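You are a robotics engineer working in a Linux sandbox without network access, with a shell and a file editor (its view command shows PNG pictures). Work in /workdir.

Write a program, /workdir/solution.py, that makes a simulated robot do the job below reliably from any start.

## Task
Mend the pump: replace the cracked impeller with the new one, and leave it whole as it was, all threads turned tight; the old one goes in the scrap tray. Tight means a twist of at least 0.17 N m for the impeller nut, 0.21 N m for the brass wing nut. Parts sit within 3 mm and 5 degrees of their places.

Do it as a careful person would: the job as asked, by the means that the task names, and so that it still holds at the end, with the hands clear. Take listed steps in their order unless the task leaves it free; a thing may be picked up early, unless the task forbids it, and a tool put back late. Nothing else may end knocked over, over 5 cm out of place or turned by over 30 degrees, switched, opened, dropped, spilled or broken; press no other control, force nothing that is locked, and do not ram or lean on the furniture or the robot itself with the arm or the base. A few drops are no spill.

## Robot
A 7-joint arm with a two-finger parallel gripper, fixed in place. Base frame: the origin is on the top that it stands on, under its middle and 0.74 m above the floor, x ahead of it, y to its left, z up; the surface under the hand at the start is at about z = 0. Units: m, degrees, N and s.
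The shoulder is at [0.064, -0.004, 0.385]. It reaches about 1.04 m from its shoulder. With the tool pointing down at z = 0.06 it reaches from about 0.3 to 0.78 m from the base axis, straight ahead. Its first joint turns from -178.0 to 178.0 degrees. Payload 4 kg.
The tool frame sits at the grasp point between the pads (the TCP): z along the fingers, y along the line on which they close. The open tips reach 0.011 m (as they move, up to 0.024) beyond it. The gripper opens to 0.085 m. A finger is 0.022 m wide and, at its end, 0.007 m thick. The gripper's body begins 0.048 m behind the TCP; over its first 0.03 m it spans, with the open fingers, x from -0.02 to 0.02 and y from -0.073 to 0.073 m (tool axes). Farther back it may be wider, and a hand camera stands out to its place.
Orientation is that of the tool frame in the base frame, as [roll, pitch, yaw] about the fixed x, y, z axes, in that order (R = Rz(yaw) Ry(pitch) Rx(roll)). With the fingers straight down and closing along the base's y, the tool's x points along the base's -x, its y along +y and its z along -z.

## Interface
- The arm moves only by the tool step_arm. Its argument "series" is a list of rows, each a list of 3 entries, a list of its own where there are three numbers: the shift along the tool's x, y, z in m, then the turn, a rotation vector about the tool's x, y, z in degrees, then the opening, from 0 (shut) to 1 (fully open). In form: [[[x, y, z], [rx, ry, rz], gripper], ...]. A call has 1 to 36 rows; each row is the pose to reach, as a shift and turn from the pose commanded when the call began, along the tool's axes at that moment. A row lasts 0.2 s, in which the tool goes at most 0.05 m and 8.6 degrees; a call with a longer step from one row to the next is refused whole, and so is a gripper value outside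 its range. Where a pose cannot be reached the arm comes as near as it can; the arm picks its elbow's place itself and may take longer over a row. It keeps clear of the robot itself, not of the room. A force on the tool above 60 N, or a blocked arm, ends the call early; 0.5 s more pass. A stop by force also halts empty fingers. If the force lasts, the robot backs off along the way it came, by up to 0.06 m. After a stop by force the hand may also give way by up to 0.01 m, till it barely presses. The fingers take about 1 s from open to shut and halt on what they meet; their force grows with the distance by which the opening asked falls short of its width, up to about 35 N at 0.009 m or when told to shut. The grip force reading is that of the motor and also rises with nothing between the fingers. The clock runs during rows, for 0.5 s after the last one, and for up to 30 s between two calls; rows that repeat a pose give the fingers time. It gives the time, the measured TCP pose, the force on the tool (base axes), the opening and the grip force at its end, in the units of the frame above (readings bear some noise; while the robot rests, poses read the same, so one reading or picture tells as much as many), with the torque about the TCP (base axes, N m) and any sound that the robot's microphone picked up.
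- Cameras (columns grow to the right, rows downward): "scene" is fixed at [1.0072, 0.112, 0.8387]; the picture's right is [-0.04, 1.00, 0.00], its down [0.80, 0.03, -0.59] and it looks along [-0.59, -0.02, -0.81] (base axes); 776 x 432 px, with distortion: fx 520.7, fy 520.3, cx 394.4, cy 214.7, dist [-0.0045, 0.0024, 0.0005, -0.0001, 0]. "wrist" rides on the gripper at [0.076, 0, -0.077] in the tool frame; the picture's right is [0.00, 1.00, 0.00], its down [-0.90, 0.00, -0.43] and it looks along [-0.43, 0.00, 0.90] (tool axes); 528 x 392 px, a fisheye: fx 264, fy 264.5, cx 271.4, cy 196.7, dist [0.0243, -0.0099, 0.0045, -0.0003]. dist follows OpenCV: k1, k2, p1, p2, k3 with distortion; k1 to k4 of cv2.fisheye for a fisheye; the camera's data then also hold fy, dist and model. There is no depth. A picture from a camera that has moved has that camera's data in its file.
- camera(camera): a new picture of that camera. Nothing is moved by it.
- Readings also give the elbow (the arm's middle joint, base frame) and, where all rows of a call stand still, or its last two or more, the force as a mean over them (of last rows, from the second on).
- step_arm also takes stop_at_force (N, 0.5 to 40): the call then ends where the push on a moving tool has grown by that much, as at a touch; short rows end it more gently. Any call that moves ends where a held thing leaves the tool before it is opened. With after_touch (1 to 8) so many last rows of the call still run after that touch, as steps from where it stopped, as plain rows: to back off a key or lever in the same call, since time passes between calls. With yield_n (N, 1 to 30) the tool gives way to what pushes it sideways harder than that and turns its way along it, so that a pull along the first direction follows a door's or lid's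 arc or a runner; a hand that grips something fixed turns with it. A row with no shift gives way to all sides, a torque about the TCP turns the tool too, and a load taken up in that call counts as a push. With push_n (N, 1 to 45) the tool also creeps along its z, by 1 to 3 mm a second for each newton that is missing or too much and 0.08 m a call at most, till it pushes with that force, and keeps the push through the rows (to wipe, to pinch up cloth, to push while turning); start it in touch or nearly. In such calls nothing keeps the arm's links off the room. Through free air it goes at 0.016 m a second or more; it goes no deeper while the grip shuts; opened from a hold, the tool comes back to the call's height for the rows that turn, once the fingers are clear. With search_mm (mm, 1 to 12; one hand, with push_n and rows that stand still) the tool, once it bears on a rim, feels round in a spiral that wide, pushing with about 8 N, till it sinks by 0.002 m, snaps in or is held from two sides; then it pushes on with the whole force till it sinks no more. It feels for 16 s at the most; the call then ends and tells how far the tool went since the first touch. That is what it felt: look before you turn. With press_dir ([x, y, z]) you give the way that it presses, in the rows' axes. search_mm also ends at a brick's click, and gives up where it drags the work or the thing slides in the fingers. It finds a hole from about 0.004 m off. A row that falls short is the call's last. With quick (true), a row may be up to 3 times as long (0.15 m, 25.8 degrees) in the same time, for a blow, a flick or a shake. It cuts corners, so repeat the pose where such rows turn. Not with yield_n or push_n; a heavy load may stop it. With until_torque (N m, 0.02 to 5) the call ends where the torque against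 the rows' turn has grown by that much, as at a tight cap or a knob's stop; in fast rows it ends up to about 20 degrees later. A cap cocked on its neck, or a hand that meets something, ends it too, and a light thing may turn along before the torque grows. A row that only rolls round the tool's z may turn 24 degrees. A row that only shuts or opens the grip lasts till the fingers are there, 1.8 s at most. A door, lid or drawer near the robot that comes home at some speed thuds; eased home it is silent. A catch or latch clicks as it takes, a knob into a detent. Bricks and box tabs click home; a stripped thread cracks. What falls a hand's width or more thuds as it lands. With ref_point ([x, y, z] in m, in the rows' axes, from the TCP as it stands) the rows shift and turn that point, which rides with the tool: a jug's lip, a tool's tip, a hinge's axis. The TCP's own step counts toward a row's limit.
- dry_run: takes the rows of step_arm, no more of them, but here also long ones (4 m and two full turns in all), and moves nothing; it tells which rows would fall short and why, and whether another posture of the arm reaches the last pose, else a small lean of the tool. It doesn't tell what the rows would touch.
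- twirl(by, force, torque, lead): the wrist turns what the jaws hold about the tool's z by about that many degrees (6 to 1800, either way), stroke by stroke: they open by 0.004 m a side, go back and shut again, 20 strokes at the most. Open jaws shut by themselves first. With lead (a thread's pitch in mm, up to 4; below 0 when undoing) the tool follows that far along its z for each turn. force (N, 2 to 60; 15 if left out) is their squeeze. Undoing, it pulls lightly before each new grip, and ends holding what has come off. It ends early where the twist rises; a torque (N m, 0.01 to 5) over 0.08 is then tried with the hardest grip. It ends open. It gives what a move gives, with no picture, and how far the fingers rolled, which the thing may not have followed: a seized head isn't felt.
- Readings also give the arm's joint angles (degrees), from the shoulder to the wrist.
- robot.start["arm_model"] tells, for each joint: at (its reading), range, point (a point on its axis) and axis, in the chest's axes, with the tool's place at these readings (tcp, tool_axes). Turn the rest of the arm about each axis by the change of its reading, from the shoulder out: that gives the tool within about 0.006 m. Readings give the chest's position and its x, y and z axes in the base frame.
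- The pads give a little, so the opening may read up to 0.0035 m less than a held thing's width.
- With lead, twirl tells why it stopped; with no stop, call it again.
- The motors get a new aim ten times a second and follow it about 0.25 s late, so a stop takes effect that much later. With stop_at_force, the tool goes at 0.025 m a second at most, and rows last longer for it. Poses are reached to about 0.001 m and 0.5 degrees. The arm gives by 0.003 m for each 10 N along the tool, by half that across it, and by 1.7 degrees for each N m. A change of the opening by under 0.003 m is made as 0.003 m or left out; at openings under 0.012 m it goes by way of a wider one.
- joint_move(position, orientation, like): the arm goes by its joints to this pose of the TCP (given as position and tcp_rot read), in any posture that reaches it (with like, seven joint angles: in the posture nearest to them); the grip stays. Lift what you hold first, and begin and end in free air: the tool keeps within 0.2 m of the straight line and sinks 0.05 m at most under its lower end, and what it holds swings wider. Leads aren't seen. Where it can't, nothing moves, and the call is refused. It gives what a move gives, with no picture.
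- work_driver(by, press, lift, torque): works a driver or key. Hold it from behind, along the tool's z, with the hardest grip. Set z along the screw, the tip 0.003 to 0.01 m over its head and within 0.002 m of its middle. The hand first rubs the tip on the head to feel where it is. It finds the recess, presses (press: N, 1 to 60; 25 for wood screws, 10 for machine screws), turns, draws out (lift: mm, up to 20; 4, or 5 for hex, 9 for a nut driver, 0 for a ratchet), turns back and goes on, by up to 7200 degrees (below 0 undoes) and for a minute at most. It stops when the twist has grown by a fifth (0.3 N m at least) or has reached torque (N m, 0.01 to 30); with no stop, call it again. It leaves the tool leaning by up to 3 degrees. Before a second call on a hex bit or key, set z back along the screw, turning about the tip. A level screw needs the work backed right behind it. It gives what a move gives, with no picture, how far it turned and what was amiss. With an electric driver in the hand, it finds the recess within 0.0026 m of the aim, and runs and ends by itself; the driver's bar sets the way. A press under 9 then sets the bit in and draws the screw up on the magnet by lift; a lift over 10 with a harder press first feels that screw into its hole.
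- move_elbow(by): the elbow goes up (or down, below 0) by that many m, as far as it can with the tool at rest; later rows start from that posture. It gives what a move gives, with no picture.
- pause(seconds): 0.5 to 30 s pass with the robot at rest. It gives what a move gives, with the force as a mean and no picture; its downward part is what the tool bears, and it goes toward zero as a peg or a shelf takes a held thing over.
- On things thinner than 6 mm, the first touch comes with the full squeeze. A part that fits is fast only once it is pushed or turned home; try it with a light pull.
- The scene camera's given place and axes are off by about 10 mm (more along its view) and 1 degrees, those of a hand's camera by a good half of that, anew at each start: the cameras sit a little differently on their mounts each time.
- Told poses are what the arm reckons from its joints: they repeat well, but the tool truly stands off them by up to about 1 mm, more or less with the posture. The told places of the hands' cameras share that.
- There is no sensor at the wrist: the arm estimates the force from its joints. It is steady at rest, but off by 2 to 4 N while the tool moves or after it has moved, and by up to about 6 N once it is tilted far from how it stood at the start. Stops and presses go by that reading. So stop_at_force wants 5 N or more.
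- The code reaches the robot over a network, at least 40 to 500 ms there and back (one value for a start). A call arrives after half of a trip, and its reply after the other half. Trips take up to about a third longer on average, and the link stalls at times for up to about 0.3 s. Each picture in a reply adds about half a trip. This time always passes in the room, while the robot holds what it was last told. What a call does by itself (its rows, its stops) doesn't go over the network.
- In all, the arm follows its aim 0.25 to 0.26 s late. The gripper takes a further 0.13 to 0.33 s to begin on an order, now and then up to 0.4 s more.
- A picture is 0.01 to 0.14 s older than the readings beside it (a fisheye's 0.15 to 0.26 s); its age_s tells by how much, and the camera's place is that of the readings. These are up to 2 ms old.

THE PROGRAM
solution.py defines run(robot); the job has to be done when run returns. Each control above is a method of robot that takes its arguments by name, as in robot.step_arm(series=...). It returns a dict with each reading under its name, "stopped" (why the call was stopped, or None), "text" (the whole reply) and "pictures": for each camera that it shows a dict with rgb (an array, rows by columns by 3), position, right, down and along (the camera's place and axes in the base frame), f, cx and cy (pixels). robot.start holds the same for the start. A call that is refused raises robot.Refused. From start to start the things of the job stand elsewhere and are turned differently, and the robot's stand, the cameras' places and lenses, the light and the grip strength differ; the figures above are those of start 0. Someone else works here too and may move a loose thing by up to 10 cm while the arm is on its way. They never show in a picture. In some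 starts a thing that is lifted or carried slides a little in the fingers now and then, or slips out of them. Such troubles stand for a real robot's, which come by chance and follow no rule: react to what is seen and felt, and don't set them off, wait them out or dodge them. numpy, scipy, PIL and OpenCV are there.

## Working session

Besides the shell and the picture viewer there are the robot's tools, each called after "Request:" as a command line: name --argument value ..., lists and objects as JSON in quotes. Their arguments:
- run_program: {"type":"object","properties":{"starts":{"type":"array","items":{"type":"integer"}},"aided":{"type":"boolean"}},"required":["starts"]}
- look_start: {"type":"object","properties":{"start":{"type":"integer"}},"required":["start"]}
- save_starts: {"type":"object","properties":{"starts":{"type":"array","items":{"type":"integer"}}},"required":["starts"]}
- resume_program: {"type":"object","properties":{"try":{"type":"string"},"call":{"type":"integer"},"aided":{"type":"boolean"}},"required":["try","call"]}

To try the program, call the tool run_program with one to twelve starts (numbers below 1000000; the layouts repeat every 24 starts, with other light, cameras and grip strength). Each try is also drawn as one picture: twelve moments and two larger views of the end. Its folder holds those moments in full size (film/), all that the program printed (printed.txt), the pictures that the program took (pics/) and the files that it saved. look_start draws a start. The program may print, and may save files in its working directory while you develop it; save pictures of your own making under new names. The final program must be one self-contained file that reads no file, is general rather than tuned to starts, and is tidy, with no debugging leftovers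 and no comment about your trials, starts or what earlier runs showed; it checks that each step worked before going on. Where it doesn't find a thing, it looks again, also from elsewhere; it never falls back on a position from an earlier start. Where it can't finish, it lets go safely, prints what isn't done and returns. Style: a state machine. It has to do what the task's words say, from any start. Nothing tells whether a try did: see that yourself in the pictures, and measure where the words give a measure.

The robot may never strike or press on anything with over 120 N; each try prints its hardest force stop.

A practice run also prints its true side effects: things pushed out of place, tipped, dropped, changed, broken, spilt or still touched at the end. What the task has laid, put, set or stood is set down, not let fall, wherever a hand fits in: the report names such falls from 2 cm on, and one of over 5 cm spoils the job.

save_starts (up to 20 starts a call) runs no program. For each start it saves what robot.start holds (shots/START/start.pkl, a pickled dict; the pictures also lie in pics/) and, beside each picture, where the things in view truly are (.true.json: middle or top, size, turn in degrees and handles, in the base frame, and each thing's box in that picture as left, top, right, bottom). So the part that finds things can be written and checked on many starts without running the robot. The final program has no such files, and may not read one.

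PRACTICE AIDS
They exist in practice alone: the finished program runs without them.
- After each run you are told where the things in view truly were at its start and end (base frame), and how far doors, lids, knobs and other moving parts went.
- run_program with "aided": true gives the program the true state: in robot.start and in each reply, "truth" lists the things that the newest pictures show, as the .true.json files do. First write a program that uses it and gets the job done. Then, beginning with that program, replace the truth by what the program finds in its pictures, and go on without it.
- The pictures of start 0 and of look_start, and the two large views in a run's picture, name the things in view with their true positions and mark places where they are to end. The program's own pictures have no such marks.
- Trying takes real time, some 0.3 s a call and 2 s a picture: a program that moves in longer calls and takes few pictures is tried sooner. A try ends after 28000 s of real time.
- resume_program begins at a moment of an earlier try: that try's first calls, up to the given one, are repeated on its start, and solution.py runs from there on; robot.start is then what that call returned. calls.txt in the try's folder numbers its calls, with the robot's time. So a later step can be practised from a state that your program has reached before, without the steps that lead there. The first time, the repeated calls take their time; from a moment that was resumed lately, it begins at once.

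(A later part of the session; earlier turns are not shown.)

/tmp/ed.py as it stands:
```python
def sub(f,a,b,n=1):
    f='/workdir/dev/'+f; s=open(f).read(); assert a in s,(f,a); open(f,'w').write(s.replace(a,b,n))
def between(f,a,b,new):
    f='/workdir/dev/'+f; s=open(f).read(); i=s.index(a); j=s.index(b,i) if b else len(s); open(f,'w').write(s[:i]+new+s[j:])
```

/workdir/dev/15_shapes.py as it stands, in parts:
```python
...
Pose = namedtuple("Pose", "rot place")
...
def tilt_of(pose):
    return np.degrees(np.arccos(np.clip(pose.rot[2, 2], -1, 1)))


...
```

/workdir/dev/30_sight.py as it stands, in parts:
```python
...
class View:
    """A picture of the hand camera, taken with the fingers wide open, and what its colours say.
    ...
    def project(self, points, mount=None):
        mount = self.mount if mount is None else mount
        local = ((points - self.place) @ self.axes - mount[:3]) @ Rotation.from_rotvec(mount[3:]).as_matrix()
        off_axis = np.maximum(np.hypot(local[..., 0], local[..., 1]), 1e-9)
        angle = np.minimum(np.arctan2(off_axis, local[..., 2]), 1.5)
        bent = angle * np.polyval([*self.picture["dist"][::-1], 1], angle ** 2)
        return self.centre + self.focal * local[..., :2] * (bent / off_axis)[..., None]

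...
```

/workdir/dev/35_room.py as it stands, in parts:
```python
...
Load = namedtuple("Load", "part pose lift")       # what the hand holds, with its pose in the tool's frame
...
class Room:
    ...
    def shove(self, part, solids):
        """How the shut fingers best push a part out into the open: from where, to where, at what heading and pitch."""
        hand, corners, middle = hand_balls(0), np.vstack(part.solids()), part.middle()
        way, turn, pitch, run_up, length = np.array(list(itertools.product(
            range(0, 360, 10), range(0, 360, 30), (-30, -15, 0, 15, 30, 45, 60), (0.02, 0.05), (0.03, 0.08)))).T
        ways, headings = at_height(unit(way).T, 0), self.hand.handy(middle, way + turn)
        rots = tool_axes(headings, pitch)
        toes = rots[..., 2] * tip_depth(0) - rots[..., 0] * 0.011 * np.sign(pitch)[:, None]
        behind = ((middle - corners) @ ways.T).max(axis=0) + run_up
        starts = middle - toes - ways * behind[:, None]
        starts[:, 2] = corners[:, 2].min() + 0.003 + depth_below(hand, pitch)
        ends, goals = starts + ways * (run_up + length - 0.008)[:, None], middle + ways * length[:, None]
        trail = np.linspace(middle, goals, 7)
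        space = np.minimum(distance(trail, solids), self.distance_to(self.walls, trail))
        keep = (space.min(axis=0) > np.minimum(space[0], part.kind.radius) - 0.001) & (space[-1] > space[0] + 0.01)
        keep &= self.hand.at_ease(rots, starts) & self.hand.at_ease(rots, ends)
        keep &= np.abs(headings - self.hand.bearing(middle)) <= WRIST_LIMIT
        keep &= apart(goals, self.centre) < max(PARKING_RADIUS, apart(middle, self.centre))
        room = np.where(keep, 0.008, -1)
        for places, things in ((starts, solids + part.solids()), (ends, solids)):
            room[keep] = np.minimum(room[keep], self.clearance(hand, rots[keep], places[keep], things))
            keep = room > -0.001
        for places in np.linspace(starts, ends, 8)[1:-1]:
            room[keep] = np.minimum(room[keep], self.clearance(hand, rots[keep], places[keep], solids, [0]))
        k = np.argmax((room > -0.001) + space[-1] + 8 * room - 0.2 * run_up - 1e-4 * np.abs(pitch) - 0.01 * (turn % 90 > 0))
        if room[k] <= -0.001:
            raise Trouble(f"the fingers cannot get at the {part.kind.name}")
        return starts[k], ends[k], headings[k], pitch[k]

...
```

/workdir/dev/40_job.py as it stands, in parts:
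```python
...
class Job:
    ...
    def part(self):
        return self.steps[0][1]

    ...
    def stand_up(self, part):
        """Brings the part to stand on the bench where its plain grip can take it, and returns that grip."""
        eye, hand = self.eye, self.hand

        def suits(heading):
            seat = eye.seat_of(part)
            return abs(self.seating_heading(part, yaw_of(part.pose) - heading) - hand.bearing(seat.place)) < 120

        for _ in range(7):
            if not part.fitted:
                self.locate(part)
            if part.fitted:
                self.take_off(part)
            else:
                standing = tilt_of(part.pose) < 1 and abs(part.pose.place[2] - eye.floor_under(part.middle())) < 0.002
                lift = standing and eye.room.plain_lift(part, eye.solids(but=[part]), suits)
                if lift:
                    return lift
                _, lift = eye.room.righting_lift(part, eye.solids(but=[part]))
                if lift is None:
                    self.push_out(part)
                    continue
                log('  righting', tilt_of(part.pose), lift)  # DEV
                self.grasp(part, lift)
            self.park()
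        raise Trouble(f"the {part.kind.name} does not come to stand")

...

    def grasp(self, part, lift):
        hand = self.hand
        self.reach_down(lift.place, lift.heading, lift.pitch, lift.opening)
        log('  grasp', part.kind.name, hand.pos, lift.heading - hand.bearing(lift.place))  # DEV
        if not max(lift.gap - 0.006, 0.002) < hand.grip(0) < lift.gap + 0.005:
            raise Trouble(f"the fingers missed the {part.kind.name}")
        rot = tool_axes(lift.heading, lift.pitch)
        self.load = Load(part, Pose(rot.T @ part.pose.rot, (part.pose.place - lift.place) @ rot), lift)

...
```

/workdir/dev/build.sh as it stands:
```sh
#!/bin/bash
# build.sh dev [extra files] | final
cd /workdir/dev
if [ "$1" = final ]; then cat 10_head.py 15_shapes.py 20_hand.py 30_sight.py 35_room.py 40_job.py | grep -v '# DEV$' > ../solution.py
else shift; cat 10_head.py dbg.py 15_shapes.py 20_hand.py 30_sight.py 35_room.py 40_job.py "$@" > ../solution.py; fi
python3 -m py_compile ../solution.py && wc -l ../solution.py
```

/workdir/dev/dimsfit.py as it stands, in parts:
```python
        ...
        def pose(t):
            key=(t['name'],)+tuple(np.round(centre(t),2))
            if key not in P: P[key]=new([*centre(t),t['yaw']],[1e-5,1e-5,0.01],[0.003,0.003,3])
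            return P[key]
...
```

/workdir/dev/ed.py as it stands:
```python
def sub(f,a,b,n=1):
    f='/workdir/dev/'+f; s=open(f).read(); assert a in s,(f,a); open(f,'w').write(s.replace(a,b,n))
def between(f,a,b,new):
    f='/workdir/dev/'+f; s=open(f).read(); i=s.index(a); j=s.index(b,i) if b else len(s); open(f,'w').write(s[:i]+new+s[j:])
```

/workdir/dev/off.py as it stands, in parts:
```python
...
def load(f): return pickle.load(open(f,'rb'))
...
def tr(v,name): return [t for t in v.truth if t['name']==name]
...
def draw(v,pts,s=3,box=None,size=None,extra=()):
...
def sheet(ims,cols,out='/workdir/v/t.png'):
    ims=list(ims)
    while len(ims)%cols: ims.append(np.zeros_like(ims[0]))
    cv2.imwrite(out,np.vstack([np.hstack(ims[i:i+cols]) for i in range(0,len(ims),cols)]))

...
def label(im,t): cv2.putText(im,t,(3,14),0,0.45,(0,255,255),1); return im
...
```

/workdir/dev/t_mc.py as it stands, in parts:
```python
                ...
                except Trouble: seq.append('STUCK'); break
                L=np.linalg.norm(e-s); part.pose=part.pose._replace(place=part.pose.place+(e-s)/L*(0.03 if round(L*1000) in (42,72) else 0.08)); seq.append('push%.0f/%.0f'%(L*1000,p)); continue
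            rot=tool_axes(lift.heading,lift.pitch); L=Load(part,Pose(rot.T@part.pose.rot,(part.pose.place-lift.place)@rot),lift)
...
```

```bash
cd /workdir; awk '$1>365 && $1<418' runs/024_start1/trace.txt | cut -c1-170; grep -n 'righting 90' runs/024_start1/log.txt | sed 's/np.float64//g' | cut -c1-260; ls runs/024_start1/film | head -20; cat > /tmp/v.py <<'EOF'
exec(open('/workdir/dev/off.py').read())
ims=[]
for n in (15,16,19,20,21,22):
    o=load(f'/workdir/runs/024_start1/{n:03d}_v.pkl'); v=View(o['pictures']['wrist'],o['extra'])
    t=min(tr(type('x',(),dict(truth=o['truth'])),'brass wing nut'),key=lambda t:-t['centre'][1])
    c=v.project(np.array([t['centre']]))[0]
    ims.append(label(draw(v,np.array([t['centre']]),box=(c,28),size=280),str(n)+' '+str(t.get('tilt'))))
sheet(ims,6)
EOF
python3 /tmp/v.py
```

```text
371.8 [0.559, 0.2592, 0.1721] [179.9, 14.9, 88.4] [1.4, -0.1, -2.0] [-0.08, 0.2, 0.1] 0.0196 42.3 [16.8, 59.5, -38.7, 67.4, 44.6, 77.6, 29.4] 
372.9 [0.559, 0.2591, 0.1719] [-179.9, 0.2, 88.5] [-0.4, -0.2, -3.1] [0.0, 0.04, -0.09] 0.0196 42.2 [5.1, 56.3, -44.8, 77.8, 41.4, 62.9, 32.4] 
375.6 [0.5474, 0.3049, 0.1722] [-179.9, 0.0, 32.0] [0.6, 0.0, -2.7] [0.04, 0.18, 0.05] 0.0196 42.6 [15.7, 53.5, -32.1, 75.2, 29.6, 59.5, -20.3] 
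377.3 [0.5477, 0.3048, 0.0903] [-179.9, -0.1, 32.0] [1.0, 0.0, -0.3] [0.08, 0.24, 0.12] 0.0196 42.8 [17.3, 60.1, -28.4, 77.3, 32.2, 50.5, -22.1] 
380.0 [0.5473, 0.3041, 0.0412] [-179.9, 0.0, 32.1] [0.3, 0.9, -1.5] [-0.18, 0.13, -0.11] 0.0196 42.9 [17.9, 64.9, -27.0, 77.2, 34.7, 46.1, -23.8] 
382.3 [0.5473, 0.3045, 0.0271] [-179.9, 0.0, 32.0] [0.4, -1.6, -0.6] [0.21, 0.28, -0.05] 0.0196 42.8 [18.3, 66.3, -26.3, 77.0, 35.0, 44.8, -24.0] stopped in row 8: the fo
383.6 [0.5472, 0.3045, 0.0271] [-179.9, 0.0, 32.0] [0.4, -1.9, -1.4] [0.27, 0.25, -0.01] 0.0196 42.6 [18.3, 66.2, -26.2, 77.0, 35.0, 44.8, -23.9] stopped in row 3: the fo
385.2 [0.5473, 0.3045, 0.027] [-179.9, 0.0, 32.0] [0.6, -1.7, -2.0] [0.27, 0.23, -0.01] 0.0416 0.1 [18.3, 66.3, -26.2, 77.0, 35.0, 44.8, -23.9] 
387.9 [0.5475, 0.3046, 0.2103] [-179.9, -0.1, 32.0] [1.2, 0.1, -2.2] [0.03, 0.24, 0.04] 0.0416 0.1 [15.4, 50.6, -33.0, 73.3, 27.9, 64.0, -18.9] 
391.2 [0.5491, 0.3051, 0.2102] [179.8, 0.0, 112.1] [1.8, -0.1, -3.0] [0.18, 0.44, -0.01] 0.0847 0.0 [8.6, 56.3, -50.5, 72.7, 43.2, 70.0, 51.9] 
397.0 [0.549, 0.3049, 0.2097] [179.8, 0.0, -48.1] [2.2, -0.4, -2.1] [0.11, 0.42, -0.04] 0.0847 0.0 [25.5, 47.2, -12.4, 73.1, 10.4, 60.9, -87.2] 
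403.9 [0.5494, 0.3032, 0.2098] [-179.9, 0.1, 120.5] [1.9, -1.5, -1.3] [0.19, 0.32, -0.21] 0.0507 0.1 [8.2, 56.8, -51.4, 72.4, 43.9, 70.7, 60.0] 
405.2 [0.5494, 0.3035, 0.2097] [-180.0, -14.8, 120.5] [1.6, 0.6, -2.9] [0.0, 0.32, 0.04] 0.0507 0.0 [-1.9, 61.6, -59.8, 72.0, 37.9, 68.1, 68.4] 
407.5 [0.5491, 0.3037, 0.0758] [-180.0, -15.2, 120.6] [1.6, -0.1, -1.3] [0.14, 0.31, -0.01] 0.0507 0.0 [-0.8, 72.3, -53.6, 75.5, 44.5, 55.1, 67.6] 
408.6 [0.5492, 0.3037, 0.0761] [-180.0, -15.1, 120.6] [1.6, -0.3, -1.3] [0.14, 0.3, 0.01] 0.0507 0.0 [-0.8, 72.2, -53.6, 75.6, 44.5, 55.1, 67.6] 
411.3 [0.549, 0.3032, 0.026] [-179.9, -15.1, 120.6] [2.2, -0.2, 0.2] [0.06, 0.34, -0.07] 0.0507 0.1 [0.2, 76.6, -50.9, 74.8, 46.4, 51.1, 68.0] 
413.2 [0.5494, 0.3029, 0.0268] [-180.0, -15.1, 120.6] [2.2, 0.5, 1.7] [-0.02, 0.27, -0.06] 0.0148 42.8 [0.2, 76.6, -50.9, 74.8, 46.4, 51.1, 68.0] 
414.5 [0.5494, 0.3029, 0.0266] [-180.0, -15.1, 120.6] [2.0, 0.1, -0.1] [0.05, 0.28, -0.05] 0.0348 0.1 [0.2, 76.6, -50.9, 74.8, 46.4, 51.1, 68.0] 
417.2 [0.5501, 0.3032, 0.2104] [179.9, -15.1, 120.6] [0.0, -3.1, -1.6] [0.39, 0.04, -0.02] 0.0348 0.0 [-2.0, 61.4, -59.4, 72.0, 37.2, 67.9, 69.0] 
21:  righting 90.0 Lift(place=array([0.55899024, 0.25879098, 0.02685768]), heading=(88.38064902346576), pitch=(-15.0), opening=(0.040999999999999995), gap=(0.019), release=np.int64(0))
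26:  righting 90.0 Lift(place=array([0.5495648 , 0.30338395, 0.02628134]), heading=(120.63036318970873), pitch=(15.0), opening=(0.05074269949157041), gap=(0.028742699491570416), release=np.int64(-45))
00_0s.png
01_50s.png
02_94s.png
03_177s.png
04_264s.png
05_343s.png
06_480s.png
07_606s.png
08_841s.png
09_1167s.png
10_1297s.png
11_1481s.png
```

View /workdir/v/t.png

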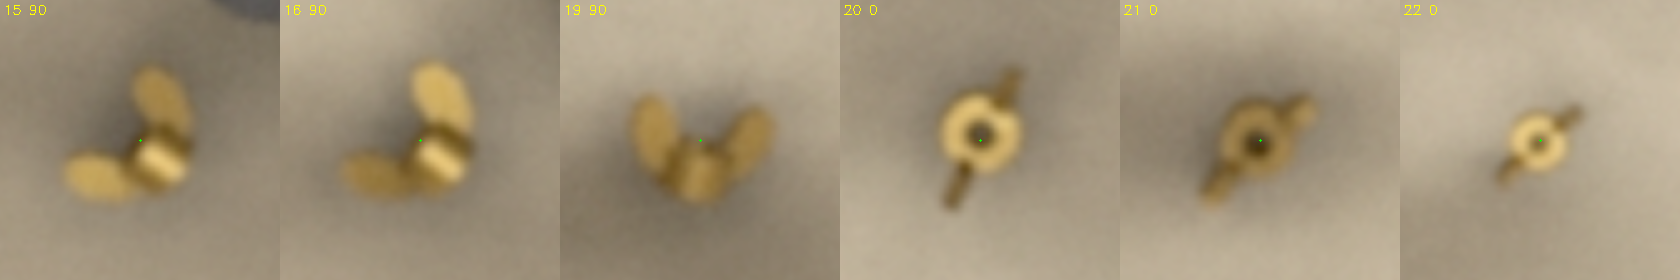

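```bash
cd /workdir; cat > /tmp/e.py <<'EOF'
exec(open('/workdir/dev/ed.py').read())
sub('35_room.py','(space[-1] > space[0] + 0.01)','(space[-1] > space[0] + 0.003)')
sub('35_room.py','(0.02, 0.05), (0.03, 0.08)))','(0.02, 0.05), (0.025, 0.05, 0.08)))')
sub('40_job.py','''    def grasp(self, part, lift):
''','''    def grasp(self, part, lift, narrower=0.006):
        """Takes hold of a part; it may shift into a grip that is narrower than planned by so much."""
''')
sub('40_job.py','max(lift.gap - 0.006, 0.002)','max(lift.gap - narrower, 0.002)')
sub('40_job.py','''        self.load = Load(part, Pose(rot.T @ part.pose.rot, (part.pose.place - lift.place) @ rot), lift)''','''        pose = Pose(rot.T @ part.pose.rot, (part.pose.place - lift.place) @ rot)
        self.load = Load(part, pose, lift._replace(gap=min(lift.gap, hand.gap)))''')
sub('40_job.py','''                self.grasp(part, lift)
''','''                self.grasp(part, lift, narrower=lift.gap)
''')
sub('40_job.py',"tilt_of(part.pose), lift)  # DEV","tilt_of(part.pose), np.array(lift[1:], float), lift.place)  # DEV")
sub('40_job.py','for _ in range(7):','for _ in range(9):')
sub('t_mc.py',"(e-s)/L*(0.03 if round(L*1000) in (42,72) else 0.08))","(e-s)/L*{37:.025,67:.025,62:.05,92:.05,122:.08}[round(L*1000)])")
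EOF
python3 /tmp/e.py; dev/build.sh dev; export OMP_NUM_THREADS=1 OPENBLAS_NUM_THREADS=1; timeout 500 python3 -u dev/t_mc.py wing 48
```

```text
1459 ../solution.py
wing 303s stuck 9 / 48
r69 t0 push92/60 -15>-15:0 ok | r72 t180 STUCK [n0 reach0.56 ang-43 pang-71 wall0.26] | r73 t0 STUCK [n2 reach0.55 ang25 pang-3 wall0.20] | r77 t180 STUCK [n6 reach0.56 ang-8 pang-36 wall0.26] | r77 t122 push92/-30 45>45:122 60>-45:17 ok | r78 t90 STUCK [n2 reach0.55 ang-24 pang-52 wall0.26] | r80 t122 push92/60 -15>15:92 60>-30:0 ok | r81 t122 push92/60 60>60:122 -30>60:32 ok | r82 t90 60>0:90 0>0:90 0>0:90 0>0:90 0>0:90 [n3 reach0.45 ang-78 pang-106 wall0.28] | r82 t122 push92/45 push92/30 -30>60:32 ok | r84 t90 push92/-30 push92/-30 30>0:90 60>-30:0 ok | r89 t90 push122/-30 0>60:30 ok | r91 t90 push92/60 0>0:90 60>-30:0 ok | r94 t122 push37/-30 push62/-15 -15>15:92 60>-30:0 ok | r96 t90 -15>0:90 0>0:90 0>0:90 0>0:90 0>0:90 [n1 reach0.48 ang-6 pang15 wall0.20] | r102 t0 push37/0 STUCK [n6 reach0.56 ang-10 pang-37 wall0.28] | r103 t122 push92/60 0>30:92 -30>60:0 ok | r103 t180 push92/-30 0>60:120 -30>60:32 ok | r109 t90 15>0:90 0>0:90 0>0:90 0>0:90 0>0:90 [n3 reach0.45 ang144 pang116 wall0.10] | r109 t90 60>0:90 0>0:90 0>0:90 0>0:90 0>0:90 [n4 reach0.50 ang-166 pang167 wall0.20]
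```

Request:
run_program --starts '[120,122,123,124,126,127,129,130,131,132,133,134]' --aided true

```text
start 120: the program ran to its end; ended at 1357 s after 438 calls; force stops 0; side effects: none; picture: runs/025_start120/film.png
truly, at the start (base frame, m): impeller middle [0.319, 0.01, 0.013], turned -90.0 degrees; pump housing middle [0.48, 0.142, 0.104], turned 45.0 degrees; impeller nut middle [0.468, 0.154, 0.116], turned 45.0 degrees; brass wing nut middle [0.424, 0.11, 0.12], turned 45.0 degrees; brass wing nut middle [0.512, 0.198, 0.12], turned 45.0 degrees; scrap tray inside top [0.641, 0.334, 0.004], turned 41.0 degrees; pump motor middle [0.462, 0.16, 0.061], turned 45.0 degrees; drain pump leaflet middle [0.286, 0.367, 0.133], turned 29.0 degrees; scrap tray middle [0.641, 0.334, 0.016], turned 41.0 degrees
truly, at the end (base frame, m): pump housing middle [0.481, 0.142, 0.104], turned 45.0 degrees; impeller nut middle [0.468, 0.154, 0.116], turned -159.0 degrees; brass wing nut middle [0.424, 0.11, 0.12], turned 120.0 degrees; brass wing nut middle [0.512, 0.198, 0.12], turned -54.0 degrees; cracked impeller middle [0.642, 0.332, 0.017], turned 60.0 degrees; scrap tray inside top [0.641, 0.334, 0.004], turned 41.0 degrees; pump motor middle [0.462, 0.16, 0.061], turned 45.0 degrees; drain pump leaflet middle [0.286, 0.367, 0.133], turned 29.0 degrees; scrap tray middle [0.641, 0.334, 0.016], turned 41.0 degrees
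Trouble in strip: the arm stopped: stopped in row 10: the held thing left the tool; the commanded pose is now the measured one
Trouble in build: the arm stopped: stopped in row 7: the held thing left the tool; the commanded pose is now the measured one
The pump is mended and tight; the cracked impeller is in the scrap tray.

start 122: the program ran to its end; ended at 1391 s after 473 calls; force stops 0; side effects: none; picture: runs/025_start122/film.png
truly, at the start (base frame, m): impeller middle [0.423, 0.078, 0.013], turned -37.0 degrees; pump housing middle [0.516, 0.177, 0.104], turned 45.0 degrees; impeller nut middle [0.503, 0.189, 0.116], turned 45.0 degrees; brass wing nut middle [0.46, 0.146, 0.12], turned 45.0 degrees; brass wing nut middle [0.547, 0.233, 0.12], turned 45.0 degrees; scrap tray inside top [0.677, 0.37, 0.004], turned 41.0 degrees; pump motor middle [0.498, 0.195, 0.061], turned 45.0 degrees
truly, at the end (base frame, m): pump housing middle [0.516, 0.177, 0.104], turned 46.0 degrees; impeller nut middle [0.503, 0.189, 0.116], turned 10.0 degrees; brass wing nut middle [0.46, 0.145, 0.12], turned -57.0 degrees; brass wing nut middle [0.547, 0.233, 0.12], turned -60.0 degrees; cracked impeller middle [0.678, 0.369, 0.017], turned 61.0 degrees; scrap tray inside top [0.677, 0.37, 0.004], turned 41.0 degrees; pump motor middle [0.498, 0.195, 0.061], turned 45.0 degrees; drain pump leaflet middle [0.264, 0.3, 0.133], turned 42.0 degrees; scrap tray middle [0.677, 0.37, 0.016], turned 41.0 degrees
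Trouble in build: the fingers missed the new impeller
Trouble in build: the arm stopped: stopped in row 12: the held thing left the tool; the commanded pose is now the measured one
The pump is mended and tight; the cracked impeller is in the scrap tray.

start 123: the program ran to its end; ended at 1147 s after 347 calls; force stops 0; side effects: none; picture: runs/025_start123/film.png
truly, at the start (base frame, m): impeller middle [0.507, -0.059, 0.013], turned 67.0 degrees; pump housing middle [0.551, 0.142, 0.104], turned 45.0 degrees; impeller nut middle [0.539, 0.154, 0.116], turned 45.0 degrees; brass wing nut middle [0.495, 0.11, 0.12], turned 45.0 degrees; brass wing nut middle [0.583, 0.198, 0.12], turned 45.0 degrees; scrap tray inside top [0.712, 0.334, 0.004], turned 41.0 degrees; pump motor middle [0.533, 0.16, 0.061], turned 45.0 degrees
truly, at the end (base frame, m): impeller middle [0.539, 0.155, 0.096], turned 104.0 degrees; pump housing middle [0.551, 0.143, 0.104], turned 45.0 degrees; impeller nut middle [0.539, 0.155, 0.116], turned -164.0 degrees; brass wing nut middle [0.495, 0.111, 0.12], turned -84.0 degrees; brass wing nut middle [0.583, 0.198, 0.12], turned -66.0 degrees; cracked impeller middle [0.713, 0.336, 0.017], turned 57.0 degrees; scrap tray inside top [0.712, 0.334, 0.004], turned 41.0 degrees; pump motor middle [0.533, 0.16, 0.061], turned 44.0 degrees; drain pump leaflet middle [0.402, 0.426, 0.133], turned 48.0 degrees; scrap tray middle [0.712, 0.334, 0.016], turned 41.0 degrees
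The pump is mended and tight; the cracked impeller is in the scrap tray.

start 124: the program ran to its end; ended at 1180 s after 350 calls; force stops 0; side effects: none; picture: runs/025_start124/film.png
truly, at the start (base frame, m): impeller middle [0.371, 0.125, 0.013], turned -174.0 degrees; pump housing middle [0.48, 0.213, 0.104], turned 45.0 degrees; impeller nut middle [0.468, 0.225, 0.116], turned 45.0 degrees; brass wing nut middle [0.424, 0.181, 0.12], turned 45.0 degrees; brass wing nut middle [0.512, 0.269, 0.12], turned 45.0 degrees; scrap tray inside top [0.641, 0.405, 0.004], turned 41.0 degrees; pump motor middle [0.462, 0.231, 0.061], turned 45.0 degrees
truly, at the end (base frame, m): pump housing middle [0.481, 0.213, 0.104], turned 45.0 degrees; impeller nut middle [0.468, 0.225, 0.116], turned -146.0 degrees; brass wing nut middle [0.424, 0.181, 0.12], turned -61.0 degrees; brass wing nut middle [0.512, 0.269, 0.12], turned -56.0 degrees; cracked impeller middle [0.641, 0.405, 0.017], turned 65.0 degrees; scrap tray inside top [0.641, 0.405, 0.004], turned 41.0 degrees; pump motor middle [0.462, 0.23, 0.061], turned 45.0 degrees; drain pump leaflet middle [0.352, 0.493, 0.133], turned 42.0 degrees; scrap tray middle [0.641, 0.405, 0.016], turned 41.0 degrees
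The pump is mended and tight; the cracked impeller is in the scrap tray.

start 126: the program ran to its end; ended at 1295 s after 349 calls; force stops 0; side effects: none; picture: runs/025_start126/film.png
truly, at the start (base frame, m): impeller middle [0.455, -0.136, 0.013], turned 37.0 degrees; pump housing middle [0.551, 0.142, 0.104], turned 45.0 degrees; impeller nut middle [0.539, 0.154, 0.116], turned 45.0 degrees; brass wing nut middle [0.495, 0.11, 0.12], turned 45.0 degrees; brass wing nut middle [0.583, 0.198, 0.12], turned 45.0 degrees; scrap tray inside top [0.712, 0.334, 0.004], turned 41.0 degrees
truly, at the end (base frame, m): pump housing middle [0.551, 0.142, 0.104], turned 45.0 degrees; impeller nut middle [0.539, 0.154, 0.116], turned -160.0 degrees; brass wing nut middle [0.495, 0.111, 0.12], turned -73.0 degrees; brass wing nut middle [0.583, 0.198, 0.12], turned -66.0 degrees; cracked impeller middle [0.715, 0.334, 0.017], turned 57.0 degrees; scrap tray inside top [0.712, 0.334, 0.004], turned 41.0 degrees; pump motor middle [0.534, 0.16, 0.061], turned 44.0 degrees; drain pump leaflet middle [0.316, 0.376, 0.133], turned 44.0 degrees; scrap tray middle [0.712, 0.334, 0.016], turned 41.0 degrees
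The pump is mended and tight; the cracked impeller is in the scrap tray.

start 127: the program ran to its end; ended at 1167 s after 354 calls; force stops 0; side effects: none; picture: runs/025_start127/film.png
truly, at the start (base frame, m): impeller middle [0.428, -0.069, 0.013], turned -74.0 degrees; pump housing middle [0.551, 0.142, 0.104], turned 45.0 degrees; impeller nut middle [0.539, 0.154, 0.116], turned 45.0 degrees; brass wing nut middle [0.495, 0.11, 0.12], turned 45.0 degrees; brass wing nut middle [0.583, 0.198, 0.12], turned 45.0 degrees; scrap tray inside top [0.712, 0.334, 0.004], turned 41.0 degrees; drain pump leaflet middle [0.358, 0.353, 0.133], turned 64.0 degrees
truly, at the end (base frame, m): pump housing middle [0.552, 0.142, 0.104], turned 45.0 degrees; impeller nut middle [0.539, 0.154, 0.116], turned -165.0 degrees; brass wing nut middle [0.495, 0.11, 0.12], turned -73.0 degrees; brass wing nut middle [0.582, 0.198, 0.12], turned -57.0 degrees; cracked impeller middle [0.713, 0.333, 0.017], turned 57.0 degrees; scrap tray inside top [0.712, 0.334, 0.004], turned 41.0 degrees; pump motor middle [0.533, 0.16, 0.061], turned 45.0 degrees; drain pump leaflet middle [0.358, 0.353, 0.133], turned 64.0 degrees; scrap tray middle [0.712, 0.334, 0.016], turned 41.0 degrees
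The pump is mended and tight; the cracked impeller is in the scrap tray.

start 129: the program ran to its end; ended at 1141 s after 348 calls; force stops 0; side effects: none; picture: runs/025_start129/film.png
truly, at the start (base frame, m): impeller middle [0.416, 0.327, 0.013], turned -69.0 degrees; pump housing middle [0.289, 0.39, 0.104], turned 90.0 degrees; impeller nut middle [0.272, 0.39, 0.116], turned 90.0 degrees; brass wing nut middle [0.272, 0.328, 0.12], turned 90.0 degrees; brass wing nut middle [0.272, 0.452, 0.12], turned 90.0 degrees; scrap tray inside top [0.293, 0.549, 0.004], turned -3.0 degrees
truly, at the end (base frame, m): impeller middle [0.273, 0.39, 0.096], turned -30.0 degrees; pump housing middle [0.289, 0.39, 0.104], turned 90.0 degrees; impeller nut middle [0.273, 0.39, 0.116], turned -117.0 degrees; brass wing nut middle [0.273, 0.328, 0.12], turned -21.0 degrees; brass wing nut middle [0.272, 0.452, 0.12], turned -22.0 degrees; cracked impeller middle [0.293, 0.549, 0.017], turned 97.0 degrees; scrap tray inside top [0.293, 0.549, 0.004], turned -3.0 degrees; pump motor middle [0.265, 0.39, 0.061], turned 90.0 degrees; scrap tray middle [0.293, 0.549, 0.016], turned -3.0 degrees; drain pump leaflet middle [-0.026, 0.465, 0.133], turned 94.0 degrees
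The pump is mended and tight; the cracked impeller is in the scrap tray.

start 130: the program ran to its end; ended at 1289 s after 413 calls; force stops 0; side effects: none; picture: runs/025_start130/film.png
truly, at the start (base frame, m): impeller middle [0.357, -0.112, 0.013], turned -14.0 degrees; pump housing middle [0.49, -0.089, 0.104], turned 0.0 degrees; impeller nut middle [0.49, -0.072, 0.116], turned 0.0 degrees; brass wing nut middle [0.428, -0.072, 0.12], turned 0.0 degrees; brass wing nut middle [0.552, -0.072, 0.12], turned 0.0 degrees; scrap tray inside top [0.74, -0.067, 0.004], turned -4.0 degrees; pump motor middle [0.49, -0.064, 0.061], turned 0.0 degrees; drain pump leaflet middle [0.36, 0.296, 0.133], turned -8.0 degrees; scrap tray middle [0.74, -0.067, 0.016], turned -4.0 degrees
truly, at the end (base frame, m): pump housing middle [0.49, -0.088, 0.104], turned 0.0 degrees; impeller nut middle [0.49, -0.072, 0.116], turned 159.0 degrees; brass wing nut middle [0.428, -0.072, 0.12], turned -98.0 degrees; brass wing nut middle [0.552, -0.072, 0.12], turned -86.0 degrees; cracked impeller middle [0.74, -0.065, 0.017], turned 25.0 degrees; scrap tray inside top [0.74, -0.067, 0.004], turned -4.0 degrees; pump motor middle [0.49, -0.064, 0.061], turned 0.0 degrees; scrap tray middle [0.74, -0.067, 0.016], turned -4.0 degrees
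Trouble in strip: the arm stopped: stopped in row 3: the held thing left the tool; the commanded pose is now the measured one
Trouble in build: the arm stopped: stopped in row 7: the held thing left the tool; the commanded pose is now the measured one
Trouble in build: the arm stopped: stopped in row 4: the held thing left the tool; the commanded pose is now the measured one
The pump is mended and tight; the cracked impeller is in the scrap tray.

start 131: the program ran to its end; ended at 1170 s after 359 calls; force stops 0; side effects: none; picture: runs/025_start131/film.png
truly, at the start (base frame, m): impeller middle [0.335, 0.332, 0.013], turned 126.0 degrees; pump housing middle [0.289, 0.49, 0.104], turned 90.0 degrees; impeller nut middle [0.272, 0.49, 0.116], turned 90.0 degrees; brass wing nut middle [0.272, 0.428, 0.12], turned 90.0 degrees; brass wing nut middle [0.272, 0.552, 0.12], turned 90.0 degrees; scrap tray inside top [0.267, 0.74, 0.004], turned 86.0 degrees; drain pump leaflet middle [-0.056, 0.463, 0.133], turned 106.0 degrees; pump motor middle [0.264, 0.49, 0.061], turned 90.0 degrees
truly, at the end (base frame, m): pump housing middle [0.289, 0.489, 0.104], turned 90.0 degrees; impeller nut middle [0.272, 0.49, 0.116], turned -111.0 degrees; brass wing nut middle [0.271, 0.428, 0.12], turned -23.0 degrees; brass wing nut middle [0.272, 0.552, 0.12], turned 3.0 degrees; cracked impeller middle [0.268, 0.743, 0.017], turned 104.0 degrees; scrap tray inside top [0.267, 0.74, 0.004], turned 86.0 degrees; pump motor middle [0.264, 0.49, 0.061], turned 90.0 degrees; drain pump leaflet middle [-0.056, 0.463, 0.133], turned 106.0 degrees; scrap tray middle [0.267, 0.74, 0.016], turned 86.0 degrees
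The pump is mended and tight; the cracked impeller is in the scrap tray.

start 132: the program ran to its end; ended at 638 s after 199 calls; force stops 0; side effects: none; picture: runs/025_start132/film.png
truly, at the start (base frame, m): impeller middle [0.395, 0.276, 0.013], turned -121.0 degrees; pump housing middle [0.339, 0.49, 0.104], turned 90.0 degrees; brass wing nut middle [0.322, 0.428, 0.12], turned 90.0 degrees; brass wing nut middle [0.322, 0.552, 0.12], turned 90.0 degrees; scrap tray inside top [0.317, 0.74, 0.004], turned 86.0 degrees; drain pump leaflet middle [0.032, 0.511, 0.133], turned 78.0 degrees
truly, at the end (base frame, m): impeller middle [0.395, 0.276, 0.013], turned -121.0 degrees; pump housing middle [0.488, 0.547, 0.026], turned 114.0 degrees; impeller nut middle [0.213, 0.401, 0.008], turned 165.0 degrees; brass wing nut middle [0.253, 0.621, 0.01], turned -107.0 degrees; cracked impeller middle [0.319, 0.745, 0.017], turned 101.0 degrees; scrap tray inside top [0.317, 0.74, 0.004], turned 86.0 degrees; scrap tray middle [0.317, 0.74, 0.016], turned 86.0 degrees
Trouble in build: the arm stopped: out of reach
Trouble in recover: the arm stopped: out of reach
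Trouble in recover: the arm stopped: out of reach
Trouble in recover: the arm stopped: out of reach
Trouble in recover: the arm stopped: out of reach
Trouble in recover: the arm stopped: out of reach
Trouble in recover: the arm stopped: out of reach
Trouble in recover: the arm stopped: out of reach
Trouble in recover: the arm stopped: out of reach
Trouble in recover: the arm stopped: out of reach
Trouble in recover: the arm stopped: out of reach
Trouble in recover: the arm stopped: out of reach
Trouble in recover: the arm stopped: out of reach
Trouble in recover: the arm stopped: out of reach
Trouble in recover: the arm stopped: out of reach
Trouble in recover: the arm stopped: out of reach
Trouble in letting go: the arm stopped: out of reach
Trouble in letting go: the arm stopped: out of reach
Not done: build the new impeller, build the impeller nut, build the housing, build the wing nut, build the wing nut

start 133: the program ran to its end; ended at 1130 s after 337 calls; force stops 0; side effects: none; picture: runs/025_start133/film.png
truly, at the start (base frame, m): impeller middle [0.533, -0.053, 0.013], turned 16.0 degrees; pump housing middle [0.551, 0.142, 0.104], turned 45.0 degrees; impeller nut middle [0.539, 0.154, 0.116], turned 45.0 degrees; brass wing nut middle [0.495, 0.11, 0.12], turned 45.0 degrees; brass wing nut middle [0.583, 0.198, 0.12], turned 45.0 degrees; scrap tray inside top [0.712, 0.334, 0.004], turned 41.0 degrees
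truly, at the end (base frame, m): pump housing middle [0.551, 0.142, 0.104], turned 44.0 degrees; impeller nut middle [0.538, 0.154, 0.116], turned -160.0 degrees; brass wing nut middle [0.494, 0.11, 0.12], turned -64.0 degrees; brass wing nut middle [0.582, 0.198, 0.12], turned -55.0 degrees; cracked impeller middle [0.714, 0.334, 0.017], turned 57.0 degrees; scrap tray inside top [0.712, 0.334, 0.004], turned 41.0 degrees; pump motor middle [0.533, 0.16, 0.061], turned 45.0 degrees; drain pump leaflet middle [0.287, 0.323, 0.133], turned 56.0 degrees; scrap tray middle [0.712, 0.334, 0.016], turned 41.0 degrees
The pump is mended and tight; the cracked impeller is in the scrap tray.

start 134: the program ran to its end; ended at 1339 s after 419 calls; force stops 0; side effects: none; picture: runs/025_start134/film.png
truly, at the start (base frame, m): impeller middle [0.44, 0.432, 0.013], turned -152.0 degrees; pump housing middle [0.339, 0.49, 0.104], turned 90.0 degrees; impeller nut middle [0.322, 0.49, 0.116], turned 90.0 degrees; brass wing nut middle [0.322, 0.428, 0.12], turned 90.0 degrees; brass wing nut middle [0.322, 0.552, 0.12], turned 90.0 degrees; scrap tray inside top [0.317, 0.74, 0.004], turned 86.0 degrees; pump motor middle [0.314, 0.49, 0.061], turned 90.0 degrees; drain pump leaflet middle [0.002, 0.617, 0.133], turned 101.0 degrees
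truly, at the end (base frame, m): pump housing middle [0.34, 0.49, 0.104], turned 91.0 degrees; impeller nut middle [0.322, 0.49, 0.116], turned 83.0 degrees; brass wing nut middle [0.323, 0.428, 0.12], turned 142.0 degrees; brass wing nut middle [0.322, 0.552, 0.12], turned -22.0 degrees; cracked impeller middle [0.317, 0.743, 0.017], turned 101.0 degrees; scrap tray inside top [0.317, 0.74, 0.004], turned 86.0 degrees; pump motor middle [0.314, 0.49, 0.061], turned 90.0 degrees; scrap tray middle [0.317, 0.74, 0.016], turned 86.0 degrees; drain pump leaflet middle [0.002, 0.617, 0.133], turned 101.0 degrees
Trouble in strip: the arm stopped: stopped in row 11: the held thing left the tool; the commanded pose is now the measured one
Trouble in build: the fingers missed the new impeller
The pump is mended and tight; the cracked impeller is in the scrap tray.
```

```bash
cd /workdir
tail -n 75 runs/025_start132/log.txt | head -22 | cut -c1-330; awk '$1>560 && $1<625' runs/025_start132/trace.txt | cut -d' ' -f1-7,14- | cut -c1-170
for s in 122 134; do grep -B4 -A8 'missed the new' runs/025_start$s/log.txt | cut -c1-170; done
```

```text
  pump 0.7925 [ 0.608  -0.1678] -0.2235
== strip housing 383.3
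  grasp housing [0.3221 0.4906 0.1341] -3.0703
  down 0.0002 [0.4716 0.5409 0.057 ] 30.0
  look housing [0.4716 0.5413] 0.8405 0.0
  found#24 housing [0.4877 0.5475 0.026 ] tilt 0 q0.84  ERR [-0.  0. -0.] yaw -2 truetilt 0
== next_step impeller nut 417.8
  pump 0.5453 [ 0.5139 -0.2586] -0.22
== strip impeller nut 426.6
  grasp impeller nut [0.3217 0.4912 0.1341] -33.0703
  down -0.0006 [0.2116 0.4009 0.0255] 30.0
  look impeller nut [0.2117 0.4009] 0.8806 0.0
  found#28 impeller nut [0.2125 0.4024 0.0075] tilt 0 q0.88  ERR [-1.  1. -1.] yaw 0 truetilt 0
== next_step cracked impeller 555.1
  pump 0.5105 [0.3854 0.5438] -0.1072
== scrap cracked impeller 563.2
  look scrap tray [0.3221 0.7474] 0.4683 0.0
  found#32 scrap tray [0.3163 0.7412 0.016 ] tilt 0 q0.47  ERR [-1.  1. 12.] yaw -1 truetilt None
  grasp cracked impeller [0.3221 0.4909 0.1237] -3.0703
  down 0.0056 [0.3163 0.7412 0.044 ] 0.0
  look cracked impeller [0.3184 0.7474] 0.8471 0.0
  found#34 cracked impeller [0.3171 0.7471 0.0165] tilt 0 q0.85  ERR [-2.  2. -1.] yaw -3 truetilt 0
563.2 [0.3218, 0.491, 0.2107] [179.9, -0.1, 142.0] 0.0851 0.0 [38.6, 52.7, -46.5, 77.6, 39.1, 66.0, 52.6] 
566.1 [0.3221, 0.7478, 0.2099] [163.5, -2.9, 151.1] 0.0851 0.1 [63.1, 72.1, -41.5, 27.1, 42.2, 70.6, 69.4] 
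571.7 [0.3224, 0.7478, 0.2102] [-163.4, -2.8, -9.8] 0.0851 0.1 [65.4, 69.9, -25.8, 27.7, 26.2, 68.2, -87.0] 
575.2 [0.3214, 0.4906, 0.2096] [180.0, 0.1, 59.0] 0.0504 0.1 [41.3, 50.6, -40.0, 77.7, 33.5, 63.8, -26.8] 
576.4 [0.3212, 0.4912, 0.1734] [-179.9, 0.2, 58.9] 0.0504 0.0 [41.6, 53.6, -39.3, 79.4, 36.0, 60.0, -28.7] 
577.4 [0.3221, 0.4905, 0.1738] [180.0, 0.1, 58.9] 0.0504 0.1 [41.4, 53.6, -39.3, 79.4, 36.0, 59.9, -28.6] 
580.0 [0.3221, 0.4909, 0.1237] [180.0, 0.2, 58.9] 0.0504 0.1 [42.7, 57.5, -36.6, 81.0, 38.1, 54.3, -30.1] 
581.6 [0.3219, 0.4911, 0.1243] [-179.9, -0.2, 59.0] 0.0216 40.5 [42.6, 57.3, -36.5, 81.4, 38.3, 53.8, -30.3] 
583.6 [0.3223, 0.4906, 0.1823] [-179.9, -0.2, 58.9] 0.0216 40.8 [41.1, 52.8, -39.9, 79.4, 35.9, 60.5, -28.5] 
587.0 [0.3161, 0.7413, 0.1824] [-180.0, -14.6, 70.9] 0.0216 39.9 [64.0, 73.2, -36.3, 27.5, 37.2, 69.8, -9.7] 
588.4 [0.317, 0.7416, 0.1046] [179.6, -13.3, 71.0] 0.0216 40.8 [64.2, 79.7, -37.3, 27.0, 40.3, 65.7, -10.4] 
591.0 [0.3162, 0.7414, 0.0551] [179.8, -12.8, 70.9] 0.0216 41.3 [64.8, 84.2, -36.4, 25.2, 40.0, 63.0, -9.8] 
592.5 [0.3162, 0.7416, 0.0496] [179.7, -12.7, 71.0] 0.0216 40.2 [64.9, 84.7, -36.2, 24.8, 39.9, 62.8, -9.7] stopped in row 5: the force on the tool changed by as much a
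594.0 [0.3163, 0.7417, 0.0496] [179.8, -12.7, 70.9] 0.0216 40.5 [64.9, 84.7, -36.1, 24.7, 39.7, 62.8, -9.6] stopped in row 4: the force on the tool changed by as much a
595.4 [0.3163, 0.7417, 0.0495] [179.8, -12.7, 70.9] 0.0497 0.0 [64.9, 84.7, -36.1, 24.7, 39.7, 62.8, -9.6] 
598.0 [0.3167, 0.7413, 0.2105] [-179.7, -15.3, 70.7] 0.0497 0.0 [64.0, 71.2, -36.3, 27.0, 36.3, 71.5, -9.3] 
601.2 [0.3189, 0.7469, 0.2095] [-163.8, -2.9, -9.5] 0.0851 0.1 [65.3, 70.1, -27.8, 27.9, 28.3, 68.6, -87.6] 
606.8 [0.3182, 0.7472, 0.2092] [163.5, -2.8, 151.4] 0.0851 0.0 [62.7, 72.0, -43.5, 28.2, 44.2, 70.4, 68.6] 
609.9 [0.321, 0.4906, 0.2099] [179.8, 0.0, 142.1] 0.0851 0.0 [37.8, 53.4, -48.5, 77.9, 41.0, 66.7, 51.4] 
615.5 [0.322, 0.491, 0.2104] [-179.9, 0.0, -18.3] 0.0851 0.0 [56.3, 44.4, -10.1, 78.5, 8.3, 57.8, -86.2] 
619.6 [0.6388, 0.7533, 0.2087] [-136.1, -7.1, -30.2] 0.0851 0.0 [52.3, 85.9, -5.9, 1.6, 5.9, 48.1, -79.8] 
620.4 [0.6392, 0.7537, 0.2106] [-136.2, -9.8, -27.5] 0.0851 0.1 [52.2, 84.4, -3.9, 5.0, 3.9, 46.1, -76.1] 
621.5 [0.6394, 0.7544, 0.2104] [-136.1, -9.3, -28.0] 0.0851 0.0 [52.3, 85.8, -3.9, 1.5, 3.8, 48.0, -76.7] 
622.3 [0.641, 0.7539, 0.2097] [-135.9, -8.5, -28.9] 0.0851 0.1 [52.2, 86.1, -3.9, 1.2, 3.7, 47.9, -77.7] 
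623.1 [0.6415, 0.7547, 0.2109] [-135.5, -8.1, -29.3] 0.0851 0.1 [52.2, 85.7, -3.9, 2.0, 3.7, 47.2, -78.3] 
624.0 [0.6414, 0.7546, 0.2104] [-135.6, -8.1, -29.3] 0.0851 0.0 [52.2, 85.7, -3.9, 2.1, 3.7, 47.2, -78.2] 
624.8 [0.6415, 0.7549, 0.2094] [-135.5, -7.7, -29.8] 0.0851 0.0 [52.2, 86.2, -3.9, 1.2, 3.7, 47.5, -78.9] 
== build new impeller 584.1
  look new impeller [0.4224 0.0761] 0.7672 0.0
  found#33 new impeller [0.4228 0.0774 0.0125] tilt 0 q0.77  ERR [-0. -1. -1.] yaw 0 truetilt 0
  grasp new impeller [0.4225 0.0773 0.0396] -78.589
TROUBLE build the fingers missed the new impeller 600.2
== recover new impeller 600.2
  look new impeller [0.4228 0.0774] 0.6581 0.0
  found#37 new impeller [0.3669 0.0586 0.0125] tilt 0 q0.79  ERR [-1. -1. -0.] yaw -0 truetilt 0
  look new impeller [0.3669 0.0586] 0.8052 0.0
  found#39 new impeller [0.3668 0.0587 0.0125] tilt 0 q0.81  ERR [-1. -1. -0.] yaw 1 truetilt 0
  pump 0.7149 [-0.0291 -0.3359] -0.0209
== build new impeller 632.7
  look new impeller [0.3668 0.0587] 0.7956 0.0
== build new impeller 653.2
  look new impeller [0.4412 0.4336] 0.795 0.0
  found#41 new impeller [0.4401 0.4325 0.0125] tilt 0 q0.79  ERR [ 0.  1. -1.] yaw 2 truetilt 0
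  grasp new impeller [0.4402 0.4326 0.0399] -48.6742
TROUBLE build the fingers missed the new impeller 670.5
== recover new impeller 670.5
  look new impeller [0.4401 0.4325] 0.6748 0.0
  found#45 new impeller [0.3824 0.368  0.0125] tilt 0 q0.83  ERR [ 0.  1. -0.] yaw 1 truetilt 0
  look new impeller [0.3824 0.368 ] 0.818 0.0
  found#47 new impeller [0.3826 0.3679 0.0125] tilt 0 q0.82  ERR [ 1.  1. -0.] yaw 0 truetilt 0
  pump 0.7304 [0.1596 0.3746] 0.2517
== build new impeller 705.9
  look new impeller [0.3826 0.3679] 0.8119 0.0
```

```bash
cd /workdir; for s in runs/025_*; do echo $s $(grep -E 'survey 0' $s/log.txt | cut -d' ' -f2) rests $(grep rests $s/log.txt | awk '{print $2*1000}'); grep -E 'twists|righting|shove' $s/log.txt | cut -c1-150; done; echo; cat runs/025_*/log.txt | grep found | sed -E 's/.*found#[0-9]+ ([a-z ]+) \[.*q([0-9.]+).*/\1 \2/' | sort | awk '{k=$1" "$2; if($2 ~ /^0/) k=$1; if(!(k in m)) m[k]=$NF; n[k]++} END{for(k in m) print k, "min q", m[k], n[k]}'
```

```text
runs/025_start120 0.6718 rests 0 0.7 -0.1 -0.1 0
  righting 0.0 [-1.225969e+02 -1.500000e+01  2.560000e-02  3.600000e-03 -1.500000e+01] [0.4365 0.0567 0.0343]
  righting 180.0 [ 6.0e+01 -1.5e+01  4.6e-02  2.4e-02  6.0e+01] [0.5008 0.2507 0.0266]
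  righting 90.0 [ 1.439002e+02 -1.500000e+01  4.600000e-02  2.400000e-02  6.000000e+01] [ 0.3876 -0.0338  0.0266]
  twists [0.0, 0.03, 0.22, -0.16, 0.29]
  twists [0.0, -0.01, 0.0, -0.0, 0.0, 0.06, 0.0, 0.35]
  twists [0.0, 0.0, -0.01, 0.01, -0.03, 0.0, 0.1, 0.44]
runs/025_start122 0.6225 rests -0.2 0.4 -0.2 0 0.4
  righting 180.0 [ 1.125e+02  6.000e+01  4.600e-02  2.400e-02 -3.000e+01] [0.3305 0.0794 0.0223]
  righting 90.0 [-1.73332e+01 -3.00000e+01  4.60000e-02  2.40000e-02  6.00000e+01] [0.4126 0.0414 0.0269]
  righting 90.0 [ 7.8245e+00  1.5000e+01  4.6000e-02  2.4000e-02 -4.5000e+01] [0.4005 0.0194 0.0284]
  twists [0.0, 0.2, 0.0, 0.2, 0.35]
  twists [0.0, 0.0, -0.16, 0.0, -0.0, 0.01, 0.0, 0.35]
  twists [0.0, 0.0, -0.04, -0.0, -0.01, -0.01, 0.14, 0.26, 0.12, 0.42]
runs/025_start123 0.68 rests -0.2 0.6 0.5 0.4 -0.2
  twists [0.0, 0.0, 0.27]
  twists [0.0, -0.08, 0.0, -0.01, -0.09, -0.01, 0.0, 0.12, 0.72]
  twists [0.0, -0.25, 0.0, 0.0, -0.01, 0.0, 0.0, 0.29, 0.59]
runs/025_start124 0.6497 rests 0 -0.1 -0.1 0 0
  twists [0.0, 0.06, 0.06, 0.17, 0.06, 0.33]
  twists [0.0, -0.02, 0.0, -0.06, 0.0, 0.0, 0.06, 0.29, 0.37]
  twists [0.0, -0.02, -0.01, 0.0, 0.0, 0.0, 0.0, 0.32, 0.65]
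runs/025_start126 0.6646 rests 0 0.2 -0.1 -0.6 -0.4
  twists [0.0, 0.06, -0.0, 0.06, -0.04, 0.12, 0.06, 0.27]
  twists [0.0, -0.01, 0.0, -0.02, 0.0, -0.06, -0.0, 0.3, 0.59]
  twists [0.0, 0.0, 0.0, 0.0, -0.01, 0.0, 0.07, 0.24, 0.5]
runs/025_start127 0.6821 rests -0.3 0.3 0.3 -0.4 0.1
  twists [0.0, 0.18, 0.0, 0.35]
  twists [0.0, 0.0, -0.01, 0.0, 0.0, -0.06, 0.0, 0.22, 0.4]
  twists [0.0, -0.0, 0.0, -0.03, 0.0, 0.0, 0.06, 0.35]
runs/025_start129 0.6432 rests 0.2 1.1 0.1 0 2.8
  twists [0.0, -0.07, -0.01, 0.29]
  twists [0.0, 0.03, -0.07, -0.06, -0.03, -0.06, 0.06, 0.34]
  twists [0.0, -0.02, 0.0, 0.0, -0.01, 0.0, 0.0, 0.27, 0.53]
runs/025_start130 0.6448 rests -0.2 0.6 0.1 -0.7 -0.3
  twists [0.0, 0.0, 0.31]
  twists [0.0, 0.0, 0.0, -0.01, 0.0, 0.0, 0.06, 0.29, 0.53]
  twists [0.0, -0.03, 0.0, 0.0, 0.0, -0.04, 0.0, 0.35]
runs/025_start131 0.6895 rests -0.1 1.2 0 0.5 0.4
  twists [0.0, -0.04, 0.0, 0.14, 0.02, 0.18, 0.14, 0.11, 0.35]
  twists [0.0, -0.01, -0.02, -0.05, 0.0, -0.04, 0.0, 0.29, 0.33]
  twists [0.0, -0.06, -0.11, -0.05, -0.01, 0.0, 0.21, 0.35]
runs/025_start132 0.5883 rests
runs/025_start133 0.6564 rests 0.2 0.2 0 0.2 0.2
  twists [0.0, -0.02, 0.0, 0.27]
  twists [0.0, 0.0, -0.07, 0.0, -0.01, 0.0, 0.0, 0.35]
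  twists [0.0, -0.02, -0.01, -0.0, -0.05, 0.0, 0.14, 0.28, 0.35]
runs/025_start134 0.6714 rests 0.3 0.6 -0.3 0.7 1.8
  righting 0.0 [-8.90775e+01 -1.50000e+01  2.56000e-02  3.60000e-03 -1.50000e+01] [0.3273 0.3638 0.0327]
  twists [0.0, -0.0, -0.06, -0.0, 0.06, 0.06, 0.06, 0.06, 0.0, 0.35]
  twists [0.0, 0.0, 0.0, -0.02, 0.06, 0.0, -0.05, 0.12, 0.29, 0.35]
  twists [0.0, -0.02, 0.0, -0.06, 0.0, -0.01, 0.12, 0.29, 0.54]

new impeller min q 0.77 17
wing nut min q 0.32 56
scrap tray min q 0.40 12
impeller nut min q 0.37 34
housing min q 0.84 26
cracked impeller min q 0.77 12
```

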